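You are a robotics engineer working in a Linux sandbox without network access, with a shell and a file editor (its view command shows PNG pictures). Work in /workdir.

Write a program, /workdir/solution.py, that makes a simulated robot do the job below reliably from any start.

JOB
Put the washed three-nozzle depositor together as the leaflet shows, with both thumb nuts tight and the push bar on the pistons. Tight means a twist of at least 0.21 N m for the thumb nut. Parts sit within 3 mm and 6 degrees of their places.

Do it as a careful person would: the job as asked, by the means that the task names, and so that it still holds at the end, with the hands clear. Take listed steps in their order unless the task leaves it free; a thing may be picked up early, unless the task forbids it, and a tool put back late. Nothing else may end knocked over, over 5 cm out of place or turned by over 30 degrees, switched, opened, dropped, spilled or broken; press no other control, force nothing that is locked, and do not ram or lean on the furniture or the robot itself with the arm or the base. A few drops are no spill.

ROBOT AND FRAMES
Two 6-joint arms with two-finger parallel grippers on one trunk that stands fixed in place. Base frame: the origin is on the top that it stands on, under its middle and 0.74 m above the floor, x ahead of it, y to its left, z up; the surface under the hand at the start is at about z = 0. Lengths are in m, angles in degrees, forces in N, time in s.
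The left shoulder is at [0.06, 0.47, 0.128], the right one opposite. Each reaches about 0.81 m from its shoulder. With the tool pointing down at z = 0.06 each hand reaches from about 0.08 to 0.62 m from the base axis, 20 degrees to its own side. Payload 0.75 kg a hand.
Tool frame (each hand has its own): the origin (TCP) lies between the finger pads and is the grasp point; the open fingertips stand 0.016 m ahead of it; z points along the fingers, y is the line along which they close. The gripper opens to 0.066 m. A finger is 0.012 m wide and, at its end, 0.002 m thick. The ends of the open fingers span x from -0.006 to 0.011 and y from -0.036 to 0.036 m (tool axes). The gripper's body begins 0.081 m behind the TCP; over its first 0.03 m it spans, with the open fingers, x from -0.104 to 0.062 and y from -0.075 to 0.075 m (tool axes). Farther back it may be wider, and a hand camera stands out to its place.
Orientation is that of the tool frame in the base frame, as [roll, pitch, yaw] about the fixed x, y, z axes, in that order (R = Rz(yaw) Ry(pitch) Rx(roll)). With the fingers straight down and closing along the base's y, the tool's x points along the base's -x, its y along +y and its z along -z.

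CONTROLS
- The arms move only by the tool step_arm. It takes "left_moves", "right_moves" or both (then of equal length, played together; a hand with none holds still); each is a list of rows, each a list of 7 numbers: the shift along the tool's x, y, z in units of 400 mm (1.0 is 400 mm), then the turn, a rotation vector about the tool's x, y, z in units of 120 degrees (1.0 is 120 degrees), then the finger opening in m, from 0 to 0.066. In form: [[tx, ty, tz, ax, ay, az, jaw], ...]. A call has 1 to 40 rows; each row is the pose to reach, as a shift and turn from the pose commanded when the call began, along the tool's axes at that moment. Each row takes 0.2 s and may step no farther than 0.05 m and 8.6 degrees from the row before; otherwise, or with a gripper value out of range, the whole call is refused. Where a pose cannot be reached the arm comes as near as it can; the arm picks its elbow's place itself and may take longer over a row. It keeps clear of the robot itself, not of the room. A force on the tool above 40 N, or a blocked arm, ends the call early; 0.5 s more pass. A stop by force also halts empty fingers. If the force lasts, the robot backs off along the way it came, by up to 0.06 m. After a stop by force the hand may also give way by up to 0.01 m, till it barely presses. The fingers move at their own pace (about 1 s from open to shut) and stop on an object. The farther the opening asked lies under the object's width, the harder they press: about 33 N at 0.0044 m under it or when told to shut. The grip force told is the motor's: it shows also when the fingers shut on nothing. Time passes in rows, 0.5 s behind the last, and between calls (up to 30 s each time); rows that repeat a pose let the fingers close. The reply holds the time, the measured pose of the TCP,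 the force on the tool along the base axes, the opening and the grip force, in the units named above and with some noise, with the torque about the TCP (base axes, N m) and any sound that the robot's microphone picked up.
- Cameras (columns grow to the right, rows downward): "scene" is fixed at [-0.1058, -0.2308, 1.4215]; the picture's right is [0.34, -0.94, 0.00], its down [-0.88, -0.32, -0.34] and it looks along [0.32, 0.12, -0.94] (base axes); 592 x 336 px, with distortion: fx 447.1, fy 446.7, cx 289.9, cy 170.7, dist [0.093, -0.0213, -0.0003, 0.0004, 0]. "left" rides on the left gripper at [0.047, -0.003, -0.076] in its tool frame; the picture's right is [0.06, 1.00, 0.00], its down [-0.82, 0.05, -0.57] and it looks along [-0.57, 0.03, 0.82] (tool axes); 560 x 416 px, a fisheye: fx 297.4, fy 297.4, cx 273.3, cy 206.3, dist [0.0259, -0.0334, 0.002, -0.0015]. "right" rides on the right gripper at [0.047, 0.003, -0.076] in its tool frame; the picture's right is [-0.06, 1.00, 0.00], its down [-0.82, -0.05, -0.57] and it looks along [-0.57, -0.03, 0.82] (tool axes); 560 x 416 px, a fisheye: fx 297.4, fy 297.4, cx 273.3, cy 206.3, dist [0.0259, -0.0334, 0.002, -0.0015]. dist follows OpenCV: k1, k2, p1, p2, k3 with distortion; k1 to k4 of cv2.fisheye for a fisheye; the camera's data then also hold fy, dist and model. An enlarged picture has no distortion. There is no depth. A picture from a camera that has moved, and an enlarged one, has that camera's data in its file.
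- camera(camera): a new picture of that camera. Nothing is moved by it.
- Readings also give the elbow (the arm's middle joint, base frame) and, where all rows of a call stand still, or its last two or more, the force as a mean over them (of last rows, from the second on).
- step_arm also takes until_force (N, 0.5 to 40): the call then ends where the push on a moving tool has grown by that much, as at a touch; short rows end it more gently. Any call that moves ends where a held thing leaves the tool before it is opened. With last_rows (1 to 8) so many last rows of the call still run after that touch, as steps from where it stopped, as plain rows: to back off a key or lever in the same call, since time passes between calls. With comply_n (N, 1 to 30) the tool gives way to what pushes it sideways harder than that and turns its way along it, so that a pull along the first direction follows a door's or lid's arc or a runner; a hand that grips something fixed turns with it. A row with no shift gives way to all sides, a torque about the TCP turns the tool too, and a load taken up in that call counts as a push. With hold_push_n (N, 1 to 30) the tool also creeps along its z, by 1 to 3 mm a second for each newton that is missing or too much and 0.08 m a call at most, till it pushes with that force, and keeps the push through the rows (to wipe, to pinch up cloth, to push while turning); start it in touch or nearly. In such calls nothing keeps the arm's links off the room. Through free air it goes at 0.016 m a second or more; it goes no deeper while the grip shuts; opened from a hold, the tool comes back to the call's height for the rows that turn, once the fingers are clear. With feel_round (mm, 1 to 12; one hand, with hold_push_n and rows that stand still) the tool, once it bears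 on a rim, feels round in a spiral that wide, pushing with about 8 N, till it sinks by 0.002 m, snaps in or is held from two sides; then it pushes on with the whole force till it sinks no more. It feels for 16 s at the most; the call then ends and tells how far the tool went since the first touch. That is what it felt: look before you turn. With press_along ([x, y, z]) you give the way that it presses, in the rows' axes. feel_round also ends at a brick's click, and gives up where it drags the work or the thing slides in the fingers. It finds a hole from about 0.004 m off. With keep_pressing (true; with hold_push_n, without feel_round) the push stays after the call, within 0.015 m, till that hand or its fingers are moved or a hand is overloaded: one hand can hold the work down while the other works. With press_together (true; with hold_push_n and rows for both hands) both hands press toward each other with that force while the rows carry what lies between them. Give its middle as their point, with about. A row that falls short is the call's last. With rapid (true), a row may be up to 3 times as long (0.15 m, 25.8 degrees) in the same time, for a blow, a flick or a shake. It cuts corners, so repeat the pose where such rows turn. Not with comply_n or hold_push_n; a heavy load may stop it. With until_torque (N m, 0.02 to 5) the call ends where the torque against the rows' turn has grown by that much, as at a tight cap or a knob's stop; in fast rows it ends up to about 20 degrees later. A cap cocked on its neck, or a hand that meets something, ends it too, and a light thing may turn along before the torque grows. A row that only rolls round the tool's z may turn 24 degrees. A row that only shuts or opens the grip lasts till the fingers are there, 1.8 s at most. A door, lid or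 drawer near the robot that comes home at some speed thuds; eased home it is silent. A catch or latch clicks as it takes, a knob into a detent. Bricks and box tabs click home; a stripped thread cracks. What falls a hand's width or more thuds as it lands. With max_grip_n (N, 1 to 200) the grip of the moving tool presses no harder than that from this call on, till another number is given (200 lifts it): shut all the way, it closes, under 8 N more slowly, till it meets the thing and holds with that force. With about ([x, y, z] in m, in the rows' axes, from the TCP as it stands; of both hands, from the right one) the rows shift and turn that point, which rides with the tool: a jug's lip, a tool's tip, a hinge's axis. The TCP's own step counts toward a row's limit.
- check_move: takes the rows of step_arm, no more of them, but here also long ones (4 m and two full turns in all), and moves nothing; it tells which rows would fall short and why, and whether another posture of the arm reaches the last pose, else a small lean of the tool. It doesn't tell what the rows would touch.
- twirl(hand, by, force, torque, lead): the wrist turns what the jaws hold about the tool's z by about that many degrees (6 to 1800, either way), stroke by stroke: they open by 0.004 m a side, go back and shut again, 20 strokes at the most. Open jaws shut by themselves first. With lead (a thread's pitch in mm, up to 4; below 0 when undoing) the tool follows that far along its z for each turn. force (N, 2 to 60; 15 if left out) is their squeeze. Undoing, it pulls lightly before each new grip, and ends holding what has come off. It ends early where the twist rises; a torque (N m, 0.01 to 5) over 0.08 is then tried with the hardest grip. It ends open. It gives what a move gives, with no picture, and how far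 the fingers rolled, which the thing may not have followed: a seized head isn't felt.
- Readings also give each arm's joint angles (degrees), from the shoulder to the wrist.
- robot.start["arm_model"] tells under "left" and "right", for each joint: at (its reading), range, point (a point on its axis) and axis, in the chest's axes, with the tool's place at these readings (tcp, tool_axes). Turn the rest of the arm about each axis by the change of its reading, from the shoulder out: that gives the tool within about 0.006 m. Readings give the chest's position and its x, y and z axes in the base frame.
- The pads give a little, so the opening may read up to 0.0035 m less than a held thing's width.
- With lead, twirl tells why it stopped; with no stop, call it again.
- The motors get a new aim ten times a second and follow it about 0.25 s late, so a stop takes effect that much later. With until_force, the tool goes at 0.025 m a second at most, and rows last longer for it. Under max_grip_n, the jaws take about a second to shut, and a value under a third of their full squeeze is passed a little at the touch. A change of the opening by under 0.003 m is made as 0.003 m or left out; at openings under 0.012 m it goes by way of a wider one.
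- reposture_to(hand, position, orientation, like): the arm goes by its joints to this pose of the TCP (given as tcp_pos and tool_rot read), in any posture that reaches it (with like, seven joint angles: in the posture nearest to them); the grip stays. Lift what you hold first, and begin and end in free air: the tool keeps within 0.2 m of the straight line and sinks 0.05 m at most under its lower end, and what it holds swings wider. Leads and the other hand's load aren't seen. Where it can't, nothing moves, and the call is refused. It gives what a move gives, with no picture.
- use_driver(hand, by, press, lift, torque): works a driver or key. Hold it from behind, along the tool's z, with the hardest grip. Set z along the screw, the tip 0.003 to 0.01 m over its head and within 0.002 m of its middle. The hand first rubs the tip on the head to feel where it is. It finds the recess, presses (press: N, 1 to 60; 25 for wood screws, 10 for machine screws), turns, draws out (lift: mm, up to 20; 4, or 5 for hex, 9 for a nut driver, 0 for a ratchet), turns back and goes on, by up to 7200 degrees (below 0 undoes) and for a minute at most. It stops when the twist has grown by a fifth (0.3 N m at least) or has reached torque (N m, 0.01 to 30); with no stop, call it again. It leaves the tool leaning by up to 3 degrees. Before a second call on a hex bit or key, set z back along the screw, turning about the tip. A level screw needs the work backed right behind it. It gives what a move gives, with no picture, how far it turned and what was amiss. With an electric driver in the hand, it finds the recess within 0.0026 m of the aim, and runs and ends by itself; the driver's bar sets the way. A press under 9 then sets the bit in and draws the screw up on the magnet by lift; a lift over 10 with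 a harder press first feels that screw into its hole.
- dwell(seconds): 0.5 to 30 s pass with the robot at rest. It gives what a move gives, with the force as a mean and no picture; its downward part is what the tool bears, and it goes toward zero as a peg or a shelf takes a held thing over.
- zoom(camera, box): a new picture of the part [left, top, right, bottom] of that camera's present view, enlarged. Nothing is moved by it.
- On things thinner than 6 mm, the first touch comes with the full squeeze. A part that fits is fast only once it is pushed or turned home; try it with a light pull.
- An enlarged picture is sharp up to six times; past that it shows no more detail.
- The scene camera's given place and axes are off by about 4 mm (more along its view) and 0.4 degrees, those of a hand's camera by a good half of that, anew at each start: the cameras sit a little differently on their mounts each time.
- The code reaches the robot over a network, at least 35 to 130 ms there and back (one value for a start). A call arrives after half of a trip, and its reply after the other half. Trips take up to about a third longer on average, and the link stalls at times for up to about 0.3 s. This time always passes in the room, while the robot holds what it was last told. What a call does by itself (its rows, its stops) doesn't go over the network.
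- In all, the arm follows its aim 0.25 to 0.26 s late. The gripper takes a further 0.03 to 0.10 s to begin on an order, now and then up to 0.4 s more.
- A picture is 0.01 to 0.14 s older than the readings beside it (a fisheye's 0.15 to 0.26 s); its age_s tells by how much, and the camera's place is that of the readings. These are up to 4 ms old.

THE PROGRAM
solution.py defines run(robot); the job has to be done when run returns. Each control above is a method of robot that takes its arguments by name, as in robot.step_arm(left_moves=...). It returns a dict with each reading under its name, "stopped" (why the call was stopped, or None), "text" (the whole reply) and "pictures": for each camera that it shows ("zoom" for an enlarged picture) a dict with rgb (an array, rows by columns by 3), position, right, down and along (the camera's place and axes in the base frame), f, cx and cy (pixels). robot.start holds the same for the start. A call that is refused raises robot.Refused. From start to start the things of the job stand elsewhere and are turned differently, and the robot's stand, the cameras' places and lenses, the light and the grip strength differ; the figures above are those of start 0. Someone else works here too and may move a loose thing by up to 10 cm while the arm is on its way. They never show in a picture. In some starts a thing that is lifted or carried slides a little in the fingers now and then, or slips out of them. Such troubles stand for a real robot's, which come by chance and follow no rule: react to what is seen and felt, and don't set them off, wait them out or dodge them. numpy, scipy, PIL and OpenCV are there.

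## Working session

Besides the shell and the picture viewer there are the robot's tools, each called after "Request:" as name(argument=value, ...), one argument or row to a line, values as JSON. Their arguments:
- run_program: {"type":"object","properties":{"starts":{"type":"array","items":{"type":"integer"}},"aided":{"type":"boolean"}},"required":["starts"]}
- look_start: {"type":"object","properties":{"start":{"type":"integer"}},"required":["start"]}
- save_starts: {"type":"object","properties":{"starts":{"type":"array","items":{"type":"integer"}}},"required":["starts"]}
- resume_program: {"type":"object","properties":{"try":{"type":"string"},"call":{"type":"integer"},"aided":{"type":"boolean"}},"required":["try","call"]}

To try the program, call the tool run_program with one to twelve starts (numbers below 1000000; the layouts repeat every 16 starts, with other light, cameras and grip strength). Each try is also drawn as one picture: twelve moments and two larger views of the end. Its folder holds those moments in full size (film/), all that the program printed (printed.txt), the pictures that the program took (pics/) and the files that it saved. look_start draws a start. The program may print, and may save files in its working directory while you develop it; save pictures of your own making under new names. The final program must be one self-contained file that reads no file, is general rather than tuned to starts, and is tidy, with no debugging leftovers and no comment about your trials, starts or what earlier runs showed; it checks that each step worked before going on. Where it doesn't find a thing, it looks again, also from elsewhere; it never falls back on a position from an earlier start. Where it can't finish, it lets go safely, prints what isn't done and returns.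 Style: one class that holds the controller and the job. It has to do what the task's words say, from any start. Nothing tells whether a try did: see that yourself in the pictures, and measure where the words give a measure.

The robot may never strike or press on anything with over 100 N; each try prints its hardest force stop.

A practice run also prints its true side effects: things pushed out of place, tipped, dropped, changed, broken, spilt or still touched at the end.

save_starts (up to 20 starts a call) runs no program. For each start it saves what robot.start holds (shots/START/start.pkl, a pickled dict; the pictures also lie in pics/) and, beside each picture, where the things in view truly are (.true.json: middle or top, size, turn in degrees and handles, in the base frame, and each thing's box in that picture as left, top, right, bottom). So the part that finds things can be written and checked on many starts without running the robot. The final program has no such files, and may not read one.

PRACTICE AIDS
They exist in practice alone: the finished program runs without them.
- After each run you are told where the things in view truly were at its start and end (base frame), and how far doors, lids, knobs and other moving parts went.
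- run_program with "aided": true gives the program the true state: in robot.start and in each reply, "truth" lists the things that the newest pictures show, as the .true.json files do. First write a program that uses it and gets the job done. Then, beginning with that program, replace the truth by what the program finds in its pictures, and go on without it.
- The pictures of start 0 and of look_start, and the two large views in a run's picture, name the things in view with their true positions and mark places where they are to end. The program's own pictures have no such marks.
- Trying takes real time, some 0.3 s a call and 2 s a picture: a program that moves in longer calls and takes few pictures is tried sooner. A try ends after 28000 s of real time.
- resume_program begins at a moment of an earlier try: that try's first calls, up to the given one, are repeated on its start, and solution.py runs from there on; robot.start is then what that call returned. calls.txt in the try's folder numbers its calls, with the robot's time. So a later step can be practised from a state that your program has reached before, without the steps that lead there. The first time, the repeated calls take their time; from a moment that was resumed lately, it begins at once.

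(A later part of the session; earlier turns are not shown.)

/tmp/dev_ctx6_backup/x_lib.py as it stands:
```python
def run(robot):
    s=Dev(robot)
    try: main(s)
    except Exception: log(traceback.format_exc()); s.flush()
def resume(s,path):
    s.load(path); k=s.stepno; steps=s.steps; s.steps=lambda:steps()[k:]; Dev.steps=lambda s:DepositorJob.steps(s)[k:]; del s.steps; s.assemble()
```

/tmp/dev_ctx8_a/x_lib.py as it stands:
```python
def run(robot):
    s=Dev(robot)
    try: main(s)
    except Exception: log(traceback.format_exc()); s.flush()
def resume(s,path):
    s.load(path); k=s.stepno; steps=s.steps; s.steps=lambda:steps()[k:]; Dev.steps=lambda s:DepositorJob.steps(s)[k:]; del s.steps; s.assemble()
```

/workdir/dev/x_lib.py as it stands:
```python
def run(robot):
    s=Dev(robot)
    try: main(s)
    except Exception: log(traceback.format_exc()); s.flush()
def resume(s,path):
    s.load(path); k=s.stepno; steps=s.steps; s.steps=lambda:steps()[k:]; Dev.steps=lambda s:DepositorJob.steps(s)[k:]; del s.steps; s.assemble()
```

```bash
cd /workdir && ls dev && wc -l dev/*.py && cat build.sh
```

```text
ctx8: study has merit tiers, per-arm fit groups; run 031 = first whole job with vision survey
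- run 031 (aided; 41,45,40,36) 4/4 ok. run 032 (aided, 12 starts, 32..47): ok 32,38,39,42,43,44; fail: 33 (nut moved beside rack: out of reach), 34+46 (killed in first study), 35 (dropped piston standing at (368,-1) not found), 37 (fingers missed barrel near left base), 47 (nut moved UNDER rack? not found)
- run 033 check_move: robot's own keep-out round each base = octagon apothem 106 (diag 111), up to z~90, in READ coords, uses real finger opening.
a_geom.py
b_parts.py
base.py
c_vision.py
cal1.py
cal10.py
cal11.py
cal12.py
cal13.py
cal2.py
cal3.py
cal4.py
cal5.py
cal6.py
cal7.pkl
cal7.py
cal8.py
cal9.py
cal_fit.py
cal_shapes.py
d_arm.py
det.py
det2.py
e1.py
e2.py
e3.py
e4.py
e5.py
e6.py
e_find.py
f_grips.py
fing.py
fing2.py
fr_test.py
g_core.py
h_moves.py
i_find.py
ins.py
j_job.py
k_run.py
kin.py
lib.py
off.py
offd.py
old
plan_check.py
rec.py
sheet.py
stat.py
sub.py
t1.py
v.py
vv.py
x_1.py
x_10.py
x_11.py
x_2.py
x_3.py
x_4.py
x_5.py
x_6.py
x_7.py
x_8.py
x_9.py
x_all.py
x_lib.py
x_survey.py
z_dev.py
   201 dev/a_geom.py
   143 dev/b_parts.py
    46 dev/base.py
   205 dev/c_vision.py
    26 dev/cal1.py
    10 dev/cal10.py
    15 dev/cal11.py
    22 dev/cal12.py
    18 dev/cal13.py
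    25 dev/cal2.py
    18 dev/cal3.py
    13 dev/cal4.py
    20 dev/cal5.py
    15 dev/cal6.py
    33 dev/cal7.py
    32 dev/cal8.py
    11 dev/cal9.py
    32 dev/cal_fit.py
   129 dev/cal_shapes.py
   116 dev/d_arm.py
    39 dev/det.py
    18 dev/det2.py
    17 dev/e1.py
    33 dev/e2.py
    37 dev/e3.py
    15 dev/e4.py
    19 dev/e5.py
    26 dev/e6.py
   223 dev/e_find.py
    76 dev/f_grips.py
    20 dev/fing.py
    38 dev/fing2.py
    36 dev/fr_test.py
   348 dev/g_core.py
   272 dev/h_moves.py
   125 dev/i_find.py
    11 dev/ins.py
   293 dev/j_job.py
     4 dev/k_run.py
    34 dev/kin.py
    49 dev/lib.py
    45 dev/off.py
    12 dev/offd.py
    24 dev/plan_check.py
    12 dev/rec.py
    17 dev/sheet.py
     5 dev/stat.py
     6 dev/sub.py
     7 dev/t1.py
    11 dev/v.py
    10 dev/vv.py
    27 dev/x_1.py
    11 dev/x_10.py
    21 dev/x_11.py
    51 dev/x_2.py
    40 dev/x_3.py
    15 dev/x_4.py
    14 dev/x_5.py
    34 dev/x_6.py
    24 dev/x_7.py
    18 dev/x_8.py
    27 dev/x_9.py
     1 dev/x_all.py
     6 dev/x_lib.py
     4 dev/x_survey.py
   114 dev/z_dev.py
  3419 total
#!/bin/bash
# build.sh [experiment]: with an argument adds the dev wrapper and dev/x_<name>.py
cd /workdir/dev
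cat a_geom.py b_parts.py c_vision.py d_arm.py e_find.py f_grips.py g_core.py h_moves.py i_find.py j_job.py > ../solution.py 2>/dev/null
if [ -n "$1" ]; then cat z_dev.py x_lib.py x_$1.py >> ../solution.py; else cat k_run.py >> ../solution.py; fi
python3 -m py_compile ../solution.py
```

```bash
cd /workdir && cat dev/f_grips.py && cat /tmp/t3.py
```

```text
# ---------------------------------------------------------------- ways to hold the parts

def grips_for(width, opening, top, pinches, tilts, offset=PAD_MIDDLE):
    """Grips across a part's y. A pinch is (x, z) on the part, how deep it lies in the fingers, and a cost."""
    grips = []
    for (x, z, depth, cost), tilt in itertools.product(pinches, np.radians(tilts)):
        R = turn(Y * tilt) @ DOWN
        tool = pose((np.array([x, 0, z]) - R @ (offset, 0, TIP - depth)) * MM, R)
        back = depth + max((top - z) * np.cos(tilt), -z * np.cos(tilt)) + 0.5 * width * abs(np.sin(tilt)) + 10
        grips.append(Record(tilt=tilt, tool=tool, pinch=np.array([offset, 0, TIP - depth]) * MM, back=back * MM,
                            width=width * MM, opening=opening * MM, cost=cost + 0.8 * tilt ** 2 - 0.1 * tilt))
    return grips


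def balls_of(form):
    """Balls that stand for a carried part: its solids' middles and rims."""
    points = form.edges[:, :3]
    points = points[np.unique((points / 0.012).round(), axis=0, return_index=True)[1]]
    return np.column_stack([points, np.full(len(points), 2 * MM), np.full(len(points), 2 * MM)])


GRIPS = {
    "frame": grips_for(57, 66, 62, [(x, 56, 8, abs(x) / 100) for x in (-28, -14, 0, 14, 28)], (-30, -15, 0, 15, 30)),
    "nozzle": grips_for(30, 46, 44, [(0, 36, 4, 0), (0, 38, 3, 0.3)], range(-150, 151, 15)),
    "barrel": grips_for(40, 51, 80, [(0, 64, 8, 0), (0, 48, 7, 0.2), (0, 68, 2, 0.8)], range(-90, 91, 15)),
    "clamp plate": grips_for(52, 66, 8, [(0, 4, 7, 0)], range(-40, 41, 10)),
    "thumb nut": grips_for(30, 46, 17, [(0, 11, 4, 0), (0, 11, -3, 3)], range(-150, 151, 15), offset=0),
    "piston": grips_for(14, 34, 132, [(0, 104, 8, 0), (0, 96, 4, 0.2), (0, 60, 4, 0.4), (0, 36, 4, 0.6)], range(-135, 136, 15)),
    "push bar": grips_for(28, 48, 14, [(0, 8, 6, 0)], range(-40, 41, 10)),
}
RESTING_TILTS = {NOZZLE: (72,), BARREL: (0, 90), PLATE: (0,), NUT: (0, 90), PISTON: (0, 95.5), BAR: (0,)}
NUT_MIDDLE, NUT_GRIP, PITCH, THREAD = 11 * MM, 22 * MM, 1.25 * MM, 7.5 * MM
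SNUG, TIGHT = 0.14, 0.35


def way_out(tools):
    """For tool poses: a backward shift, nearly level, that draws a part out from under something."""
    level = -tools[..., :3, 2] * (1, 1, 0)
    return 0.045 * level / np.linalg.norm(level, axis=-1, keepdims=True).clip(0.2) + Z * 0.012


def spins_of(form):
    """The turns about its own z that leave a shape as it was."""
    return poses(np.zeros(3), about(Z, np.radians(np.arange(0, 360, 15 if form.round else 180))))


def rests_of(form, tilts):
    """The poses in which a part is set down on the table at these tilts, with its middle over the origin."""
    rests = []
    for tilt in tilts:
        for heading in range(0, 360 if tilt else 1 if form.round else 180, 45):
            R = turn(Z * heading * DEG) @ turn(Y * tilt * DEG)
            rests.append(pose((*-R[:2, 2] * form.height / 2, -(form.corners @ R[2]).min()), R))
    return np.array(rests)


def spread_of(shift, tilt):
    """A covariance from standard deviations in mm and degrees."""
    return np.diag(np.r_[np.broadcast_to(shift, 3) * MM, np.broadcast_to(tilt, 3) * DEG] ** 2)


def axial_pose(foot, axis):
    """The pose of a round part, with its x in the upright plane through its axis."""
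    side = unit(np.cross(Z, axis)) if angle(axis, Z) % np.pi > 1e-3 else Y
    side = unit(side - axis * (side @ axis))
    return pose(foot, np.column_stack([np.cross(side, axis), side, axis]))


def squeezed(form, T, grip):
    """A part's pose in the tool's axes once the fingers have shut on it and drawn it to their middle."""
    pinched = apply(inverse(T), grip.pinch) * (not form.round, 0, 1)
    axis = T[:3, 2] if form.round else T[:3, 1]
    R = swing(axis, unit(axis * (1, 0, 1)) if form.round else Y * np.sign(axis[1])) @ T[:3, :3]
    return pose(apply(T, pinched) * (1, 0, 1) - R @ pinched, R)
exec(open('/workdir/dev/off.py').read())
s=fresh(job_from('032_start37','sb292')); t=[t for t in of(s,BARREL) if not t.parent][0]; seat=[x for x in s.seats if x.form is BARREL and not x.thing][0]
for dx in (0,-.004,-.004,-.004): t.pose[0,3]+=dx; print(apply(t.pose,Z*.04)[0].round(3),end=' '); show(s.route(t,seat,True))
s=fresh(job_from('032_start33','sb360')); t=[t for t in of(s,NUT) if not t.parent][0]; seat=[x for x in s.seats if x.form is NUT and not x.thing][0]; D=s.where(of(s,LEFT_DRAINER)[0])
for x in (-30,60):
  for off in (-32,-26,-18,-10,-5,0,5,10,18,26):
    t.pose=pose(apply(D,np.array([x,-12+off,8])*MM)); print(x,off,s.overhung(t),end=' '); show(s.route(t,seat,True))
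```

```bash
cd /workdir && cat dev/g_core.py
```

```text
# ---------------------------------------------------------------- the controller and the job

MODEL_ERROR = spread_of(0.2, 0.1)
DRIFT = spread_of(1.2, 0.25)
LANDMARKS = LEFT_DRAINER.name, RIGHT_DRAINER.name, FRAME.name
SEEN, WELL_SEEN = 0.36, 0.52
EMPTY = 3 * MM
RELAY = 1.5
OVERLOOK = 0.3
SPOTS = [(0.34, 0.13), (0.48, 0.15), (0.48, 0.38), (0.34, 0.32), (0.2, 0.38), (0.18, 0.13),
         (0.34, -0.13), (0.48, -0.15), (0.48, -0.38), (0.34, -0.32), (0.2, -0.38), (0.18, -0.13)]

# What goes on the frame, in order: the part, its places along the deck, its height there,
# and how far above that it enters and is safely in.
LEAFLET_STEPS = [(NOZZLE, SEATS, 32, 30, 16), (BARREL, SEATS, DECK, 14, 7.5), (PLATE, (0,), 142, 29, 16), (NUT, STUDS, 150, 21, 15),
                 (PISTON, SEATS, 76, 74, 20), (BAR, (0,), 190, 19, 10)]


def shows(form, support):
    return support > (0.26 if form is PISTON else SEEN)


class DepositorJob:
    """One Kalman filter holds the errors of the arms and cameras and the poses of all things.

    A thing's pose is kept in its parent's axes: the world's, a tool's or the frame's.
    """

    def __init__(self, robot):
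        self.robot = robot
        self.rng = np.random.default_rng(0)
        self.covariance = np.zeros((0, 0))
        self.nodes, self.things = [], []
        self.left, self.right = self.arms = [self.new_arm(name, robot.start) for name in ("left", "right")]
        self.at_rest = True
        self.frame, self.trouble, self.tried, self.mishaps, self.looks = None, None, [], [], []
        self.seats = [Record(form=form, pose=pose(np.array([x, 0, z]) * MM), entry=entry * MM, safe=safe * MM, on_frame=True, thing=None, tries=0)
                      for form, places, z, entry, safe in LEAFLET_STEPS for x in places]

    # ------------------------------------------------------------ what is where

    def new_slot(self, covariance):
        start = len(self.covariance)
        self.covariance = np.pad(self.covariance, (0, len(covariance)))
        self.covariance[start:, start:] = covariance
        return slice(start, len(self.covariance))

    def new_node(self, form, T, covariance, parent=None):
        self.nodes.append(Record(slot=self.new_slot(covariance), form=form, pose=T, parent=parent))
        return self.nodes[-1]

    def new_arm(self, name, start):
        """Its errors are the joints' offsets, their sag under load, and a drift of the tool that is left over."""
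        offsets, sag = np.array([1.3, 1.5, 1.5, 3, 2.5, 2.5]) * DEG, np.array([0, 0.1, 0.15, 0.5, 0.5, 0]) * DEG
        picture = start["pictures"][name]
        arm = Record(name=name, slot=self.new_slot(np.diag(np.r_[offsets ** 2, sag ** 2, np.diag(DRIFT)])), errors=np.zeros(18),
                     shoulder=np.add(start["chest position"], start["arm_model"][name]["point"][1]),
                     lag=np.zeros(6), jaw=WIDE_OPEN * MM, held=None, parked=False, lens=picture)
        self.read(arm, start)
        arm.q_seen = arm.aim = arm.q
        arm.mount = inverse(linkage(arm.shoulder, arm.q).tool) @ camera_pose(picture)
        arm.camera = self.new_node(None, arm.mount, spread_of(2.5, 0.3), arm)
        arm.hand = self.new_node(hand_shape(WIDE_OPEN), np.eye(4), np.zeros((6, 6)), arm)
        return arm

    def new_thing(self, form, T, covariance):
        self.things.append(self.new_node(form, T, covariance))
        return self.things[-1]

    def assume(self, thing, T, covariance, parent=None):
        """Forget what was known of a thing and take it to be at T in its parent's axes."""
        thing.pose, thing.parent = T, parent
        self.covariance[thing.slot], self.covariance[:, thing.slot] = 0, 0
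        self.covariance[thing.slot, thing.slot] = covariance

    def loosen(self, thing, slack):
        self.covariance[thing.slot, thing.slot] += slack

    def forget(self, thing):
        self.things.remove(thing)
        self.nodes.remove(thing)

    def true_joints(self, arm, q):
        return q + arm.errors[:6] + arm.errors[6:12] * gravity_torques(arm.shoulder, linkage(arm.shoulder, q))

    def joints(self, arm, T):
        """What the joints read when the tool is truly at T."""
        q = joints_for(arm.shoulder, poses(T[..., :3, 3] - arm.errors[12:15], turn(-arm.errors[15:]) @ T[..., :3, :3]))
        beyond = q[..., 2:3] < KINK + 1e-6
        return np.where(beyond, q, 2 * q - self.true_joints(arm, q))

    def located(self, node):
        """The world pose of a tool or a thing, and how it steps with the filter's state."""
        rates = np.zeros((6, len(self.covariance)))
        if hasattr(node, "shoulder"):
            links = linkage(node.shoulder, self.true_joints(node, node.q))
            pivots = np.array([node.shoulder, node.shoulder, links.elbow] + [links.wrist] * 3)
            jacobian = np.vstack([np.cross(links.axes, links.tool[:3, 3] - pivots).T, links.axes.T])
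            rates[:, node.slot] = np.hstack([jacobian, jacobian * gravity_torques(node.shoulder, links), np.eye(6)])
            return nudged(links.tool, node.errors[12:]), rates
        outer, rates = (np.eye(4), rates) if node.parent is None else self.located(node.parent)
        T = outer @ node.pose
        rates = carried(outer[:3, 3], T[:3, 3]) @ rates
        rates[:, node.slot] += np.kron(np.eye(2), outer[:3, :3])
        return T, rates

    def where(self, node):
        return self.located(node)[0]

    def seen_from(self, arm, thing):
        """The camera's pose, the thing's pose, and how the second steps against the first with the state."""
        (camera, camera_rates), (T, rates) = self.located(arm.camera), self.located(thing)
        return camera, T, rates - carried(camera[:3, 3], T[:3, 3]) @ camera_rates

    def absorb(self, arm, thing, found):
        """Update the filter with a fit of the thing in a picture from this arm."""
        in_camera = inverse(self.where(arm.camera)) @ found.seen_at
        damping = np.linalg.inv(np.eye(6) + found.information @ MODEL_ERROR)
        information, pull = damping @ found.information, damping @ found.pull
        total = np.zeros(len(self.covariance))
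        for _ in range(3):
            camera, T, rates = self.seen_from(arm, thing)
            reach = self.covariance @ rates.T
            gain = reach @ np.linalg.inv(np.eye(6) + information @ rates @ reach)
            change = gain @ (pull + information @ (step_between(T, camera @ in_camera) + rates @ total)) - total
            total += change
            for each in self.arms:
                each.errors += change[each.slot]
            for node in self.nodes:
                node.pose = nudged(node.pose, change[node.slot])
        self.covariance -= gain @ information @ reach.T
        self.covariance = (self.covariance + self.covariance.T) / 2

    # ------------------------------------------------------------ looking

    def view(self, arm, points, margin=0.08):
        """An enlarged picture that holds the points, taken once the arm is still."""
        if not self.at_rest:
            self.rest()
        local = apply(inverse(self.where(arm.camera)), points)
        slopes = local[:, :2] / np.maximum(local[:, 2:], 0.02)
        low, high = np.maximum(slopes.min(axis=0), (-1.3, -1.6)), np.minimum(slopes.max(axis=0), (1.3, 0.8))
        box = zoom_box(arm.lens, (low + high) / 2, np.clip((high - low).max() / 2 + margin, max(0.22, 0.06 / local[:, 2].mean()), 1.1))
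        picture = self.robot.zoom(camera=arm.name, box=box)["pictures"]["zoom"]
        view = view_of(picture)
        view.arm, view.q, view.opening = arm, joints_for(arm.shoulder, camera_pose(picture) @ inverse(arm.mount)), arm.opening
        self.recall(view)
        return view

    def recall(self, view):
        """Take the arm to be as it was for the view. The farther it has come, the less is known of its drift."""
        arm = view.arm
        kept = np.exp(-(np.linalg.norm((view.q - arm.q_seen) * (1, 1, 1, 0.5, 0.5, 0.3)) / 0.6) ** 2 - 0.002)
        drift = slice(arm.slot.stop - 6, arm.slot.stop)
        self.covariance[drift] *= kept
        self.covariance[:, drift] *= kept
        self.covariance[drift, drift] += (1 - kept ** 2) * DRIFT
        arm.errors[12:] *= kept
        arm.q = arm.q_seen = view.q
        arm.hand.form = hand_shape(round(view.opening / MM))

    def bodies(self, arm, but=None):
        return [(self.where(node), node.form.solids) for node in self.things + [arm.hand] if node is not but]

    def measure(self, view, arm, thing, slacks=(0,)):
        """Fit a thing in the view, letting it have shifted by each slack in turn till it fits well.

        Gives how well it fits, or None if too little of it is in sight.
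        """
        camera, T, rates = self.seen_from(arm, thing)
        best, sights = None, [Record(view=view, camera=camera, bodies=self.bodies(arm, thing))]
        for slack in slacks:
            loosened = self.covariance.copy()
            loosened[thing.slot, thing.slot] += slack
            found = fit(sights, T, rates @ loosened @ rates.T + MODEL_ERROR, thing.form, self.rng)
            if found and (best is None or found.support > best[0].support + 0.06):
                best = found, loosened
            if best and best[0].support > WELL_SEEN:
                break
        if best and shows(thing.form, best[0].support):
            self.covariance = best[1]
            self.absorb(arm, thing, best[0])
        return best and best[0].support

    def slacks(self, thing):
        """How a thing may have shifted unseen: a little, or a good deal."""
        if thing.parent in self.arms:
            to_origin = carried(thing.grip.pinch, thing.pose[:3, 3])
            slack = to_origin @ spread_of((1, 0.2, 1), (0.4, 1.5, 0.4)) @ to_origin.T
            return 0.25 * slack, 4 * slack, 25 * slack, 100 * slack
        if thing.parent:
            slack = spread_of((0.1, 0.1, 0.3), 0.7) if thing.form is PISTON else spread_of(0.1, 0.1)
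        elif thing.form.name in LANDMARKS:
            slack = spread_of((1, 1, 0), (0, 0, 0.5))
        elif angle(thing.pose[:3, 2], Z) < 3 * DEG:
            slack = spread_of((1, 1, 0.3), (0.1, 0.1, 0.5))
        else:
            slack = spread_of((1, 1, 0.5), 1.2)
        return 0.25 * slack, 4 * slack, 36 * slack

    def look(self, arm, things, points=None):
        """Take a picture of the things and fit them in turn; tells for each whether it was seen."""
        if points is None:
            points = np.vstack([apply(self.where(thing), thing.form.corners) for thing in things])
        view = self.view(arm, points)
        for landmark in self.things:
            if landmark.form.name in LANDMARKS and landmark not in things and landmark.parent is None:
                self.measure(view, arm, landmark, (0.04 * self.slacks(landmark)[0],))
        for nut in [thing for thing in things if thing.form is NUT and thing.parent is None]:
            self.find_tilt(view, arm, nut)
        return [shows(thing.form, self.measure(view, arm, thing, self.slacks(thing)) or 0) for thing in things]

    # ------------------------------------------------------------ moving

    def read(self, arm, reply):
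        R = Rotation.from_euler("xyz", reply[arm.name + "_tool_rot"], degrees=True).as_matrix()
        arm.q = joints_for(arm.shoulder, pose(reply[arm.name + "_tcp_pos"], R))
        arm.opening, arm.force = reply[arm.name + "_width"], np.array(reply[arm.name + "_force"])
        arm.twist = abs(R[:, 2] @ reply[arm.name + "_ft_torque"])

    def take(self, reply):
        for arm in self.arms:
            self.read(arm, reply)
        self.at_rest = False
        return reply["stopped"] or ("out of reach" if "out of reach" in reply["text"] else None)

    def rest(self, seconds=0.5):
        self.take(self.robot.dwell(seconds=seconds))
        self.at_rest = True

    def send(self, arm, moves, **options):
        """Command poses given in the axes of the last command; gives why the arm stopped, if it did."""
        rows = [[*map(float, T[:3, 3] / 0.4), *map(float, turn_vector(T[:3, :3]) / (120 * DEG)), arm.jaw] for T in moves]
        stopped = self.take(self.robot.step_arm(**{arm.name + "_moves": rows}, **options))
        arm.aim = joints_for(arm.shoulder, linkage(arm.shoulder, arm.aim).tool @ moves[-1])
        if stopped:
            arm.aim, arm.lag = arm.q, np.zeros(6)
        if arm.held and arm.grasp - arm.opening > 4 * MM:
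            arm.grasp = arm.opening
            raise Setback(f"the {arm.held.form.name} slipped in the hand")
        return stopped

    def play(self, arm, path, afresh=True, **options):
        """Send the joints through the path, each led by its friction.

        Unless it starts afresh, what the command now lies beyond the arm is kept, as a push or a correction.
        """
        aims, lead, before = [arm.aim if afresh else arm.q + arm.lag], arm.lag, arm.q
        for q in path:
            moves = np.abs(q - before) > NO_MOVE
            lead = np.where(moves, np.sign(q - before) * friction_lag(arm.shoulder, q), lead)
            before = np.where(moves, q, before)
            aims += rows_between(arm.shoulder, aims[-1], before + lead)
        for first in range(0, len(aims) - 1, 40):
            tools = linkage(arm.shoulder, np.array(aims[first:first + 41])).tool
            stopped = self.send(arm, inverse(tools[0]) @ tools[1:], **options)
            if stopped:
                return stopped
        arm.lag = lead
        return None

    def line(self, arm, goal, step=0.008, **options):
        """Move the tool straight to its true goal."""
        start = self.where(arm)
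        way = step_between(start, goal)
        count = int(max(np.linalg.norm(way[:3]) / step, np.linalg.norm(way[3:]) / (3 * DEG))) + 1
        path = self.joints(arm, np.array([nudged(start, way * k / count) for k in range(count + 1)]))
        return self.play(arm, (path[1:] + arm.q - path[0]).clip(LOWEST - 4 * DEG, HIGHEST + 4 * DEG), **options)

    def settle(self, arm, goal, point, tolerance, tries=4):
        """Bring a point of the tool to where the goal has it, within a tolerance along each world axis."""
        for _ in range(tries):
            if (np.abs(apply(goal, point) - apply(self.where(arm), point)) < tolerance).all():
                return True
            self.line(arm, goal, afresh=False)
        return False

    def grip(self, arm, opening, force=200):
        arm.jaw = float(opening)
        self.send(arm, [np.eye(4)], max_grip_n=force)

    def clearance(self, arm, q, balls, extra=0.0, ignore=()):
        """For postures q: the gap to the table and to each thing, in units of the gap that should be kept."""
        truly = self.true_joints(arm, q)
        centres, sizes = body_balls(arm.shoulder, truly, balls)
        radius, wanted = sizes[:, 0], sizes[:, 1] + extra
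        within = radius + 2.5 * wanted
        as_read = centres + (linkage(arm.shoulder, q).tool - linkage(arm.shoulder, truly).tool)[..., None, :3, 3]
        to_bases = np.minimum(gaps(centres, np.eye(4), BASES, within), gaps(as_read, np.eye(4), KEEP_OUT, within))
        distances = [centres[..., 2], gaps(centres, np.eye(4), MAST, within), np.where(radius < 0.03, to_bases, 1)]
        distances += [(WORK_HIGH - centres[..., :2]).min(axis=-1)]
        distances += [gaps(centres, self.where(thing), thing.form, within) for thing in self.things
                      if thing.parent is not arm and thing not in ignore]
        return np.stack([((distance - radius) / wanted).min(axis=-1) for distance in distances], axis=-1)

    def raised(self, arm, q, level):
        """The posture with the tool lifted to that level, drawn in where the arm is too short for it."""
        T = linkage(arm.shoulder, q).tool
        if T[2, 3] >= level:
            return q
        T[2, 3] = level
        wrist = T[:3, 3] - T[:3, 2] * WRIST_TO_TOOL - arm.shoulder
        room = np.sqrt(max(0.597 ** 2 - wrist[2] ** 2, 0.01))
        T[:2, 3] -= wrist[:2] * max(0, 1 - room / np.linalg.norm(wrist[:2]))
        return joints_for(arm.shoulder, T).clip(LOWEST, HIGHEST)

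    def travel(self, arm, goal):
        """Go to a posture over the top of whatever is in the way, with the other arm parked."""
        for other in self.arms:
            if other is not arm:
                self.park(other)
        self.pass_over(arm, goal)
        arm.parked = False

    def park(self, arm):
        if not arm.parked:
            self.pass_over(arm, self.joints(arm, pose((0.25, 0.96 * arm.shoulder[1], 0.3), DOWN)))
            arm.parked = True

    def bulk(self, arm):
        """The balls of a hand and of what it holds."""
        balls = hand_balls(round(max(arm.opening, arm.jaw) / MM))
        if not arm.held:
            return balls
        load = balls_of(arm.held.form)
        return np.vstack([balls, np.column_stack([apply(arm.held.pose, load[:, :3]), load[:, 3:]])])

    def pass_over(self, arm, goal):
        best = None
        for level in (0, 0.1, 0.15, 0.2, 0.25, 0.3, 0.35, 0.4):
            corners = [arm.q, self.raised(arm, arm.q, level), self.raised(arm, goal, level), goal]
            way = np.vstack([np.linspace(a, b, 2 + int(np.abs(b - a).max() / DEG)) for a, b in zip(corners, corners[1:])])
            points = linkage(arm.shoulder, way).tool[:, :3, 3]
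            from_ends = np.linalg.norm(points - points[[0, -1], None], axis=2)
            room = self.clearance(arm, way, self.bulk(arm), np.minimum(0.25 * from_ends.min(axis=0), 0.02)[:, None]).min(axis=1)
            lack = (np.minimum((room[[0, -1], None].clip(max=1) + from_ends / 0.04).min(axis=0) - 0.1, 1) - room).max()
            if best is None or lack + level < best[0]:
                best = lack + level, corners
            if lack <= 0:
                break
        corners = best[1]
        path = [q for a, b in zip(corners, corners[1:]) if np.abs(b - a).max() > 0 for q in eased(a, b, arm.shoulder)]
        stopped = self.play(arm, path) if path else None
        if stopped:
            raise Setback(f"the {arm.name} arm was stopped on its way: {stopped}")
        arm.aim = arm.q + arm.lag
```

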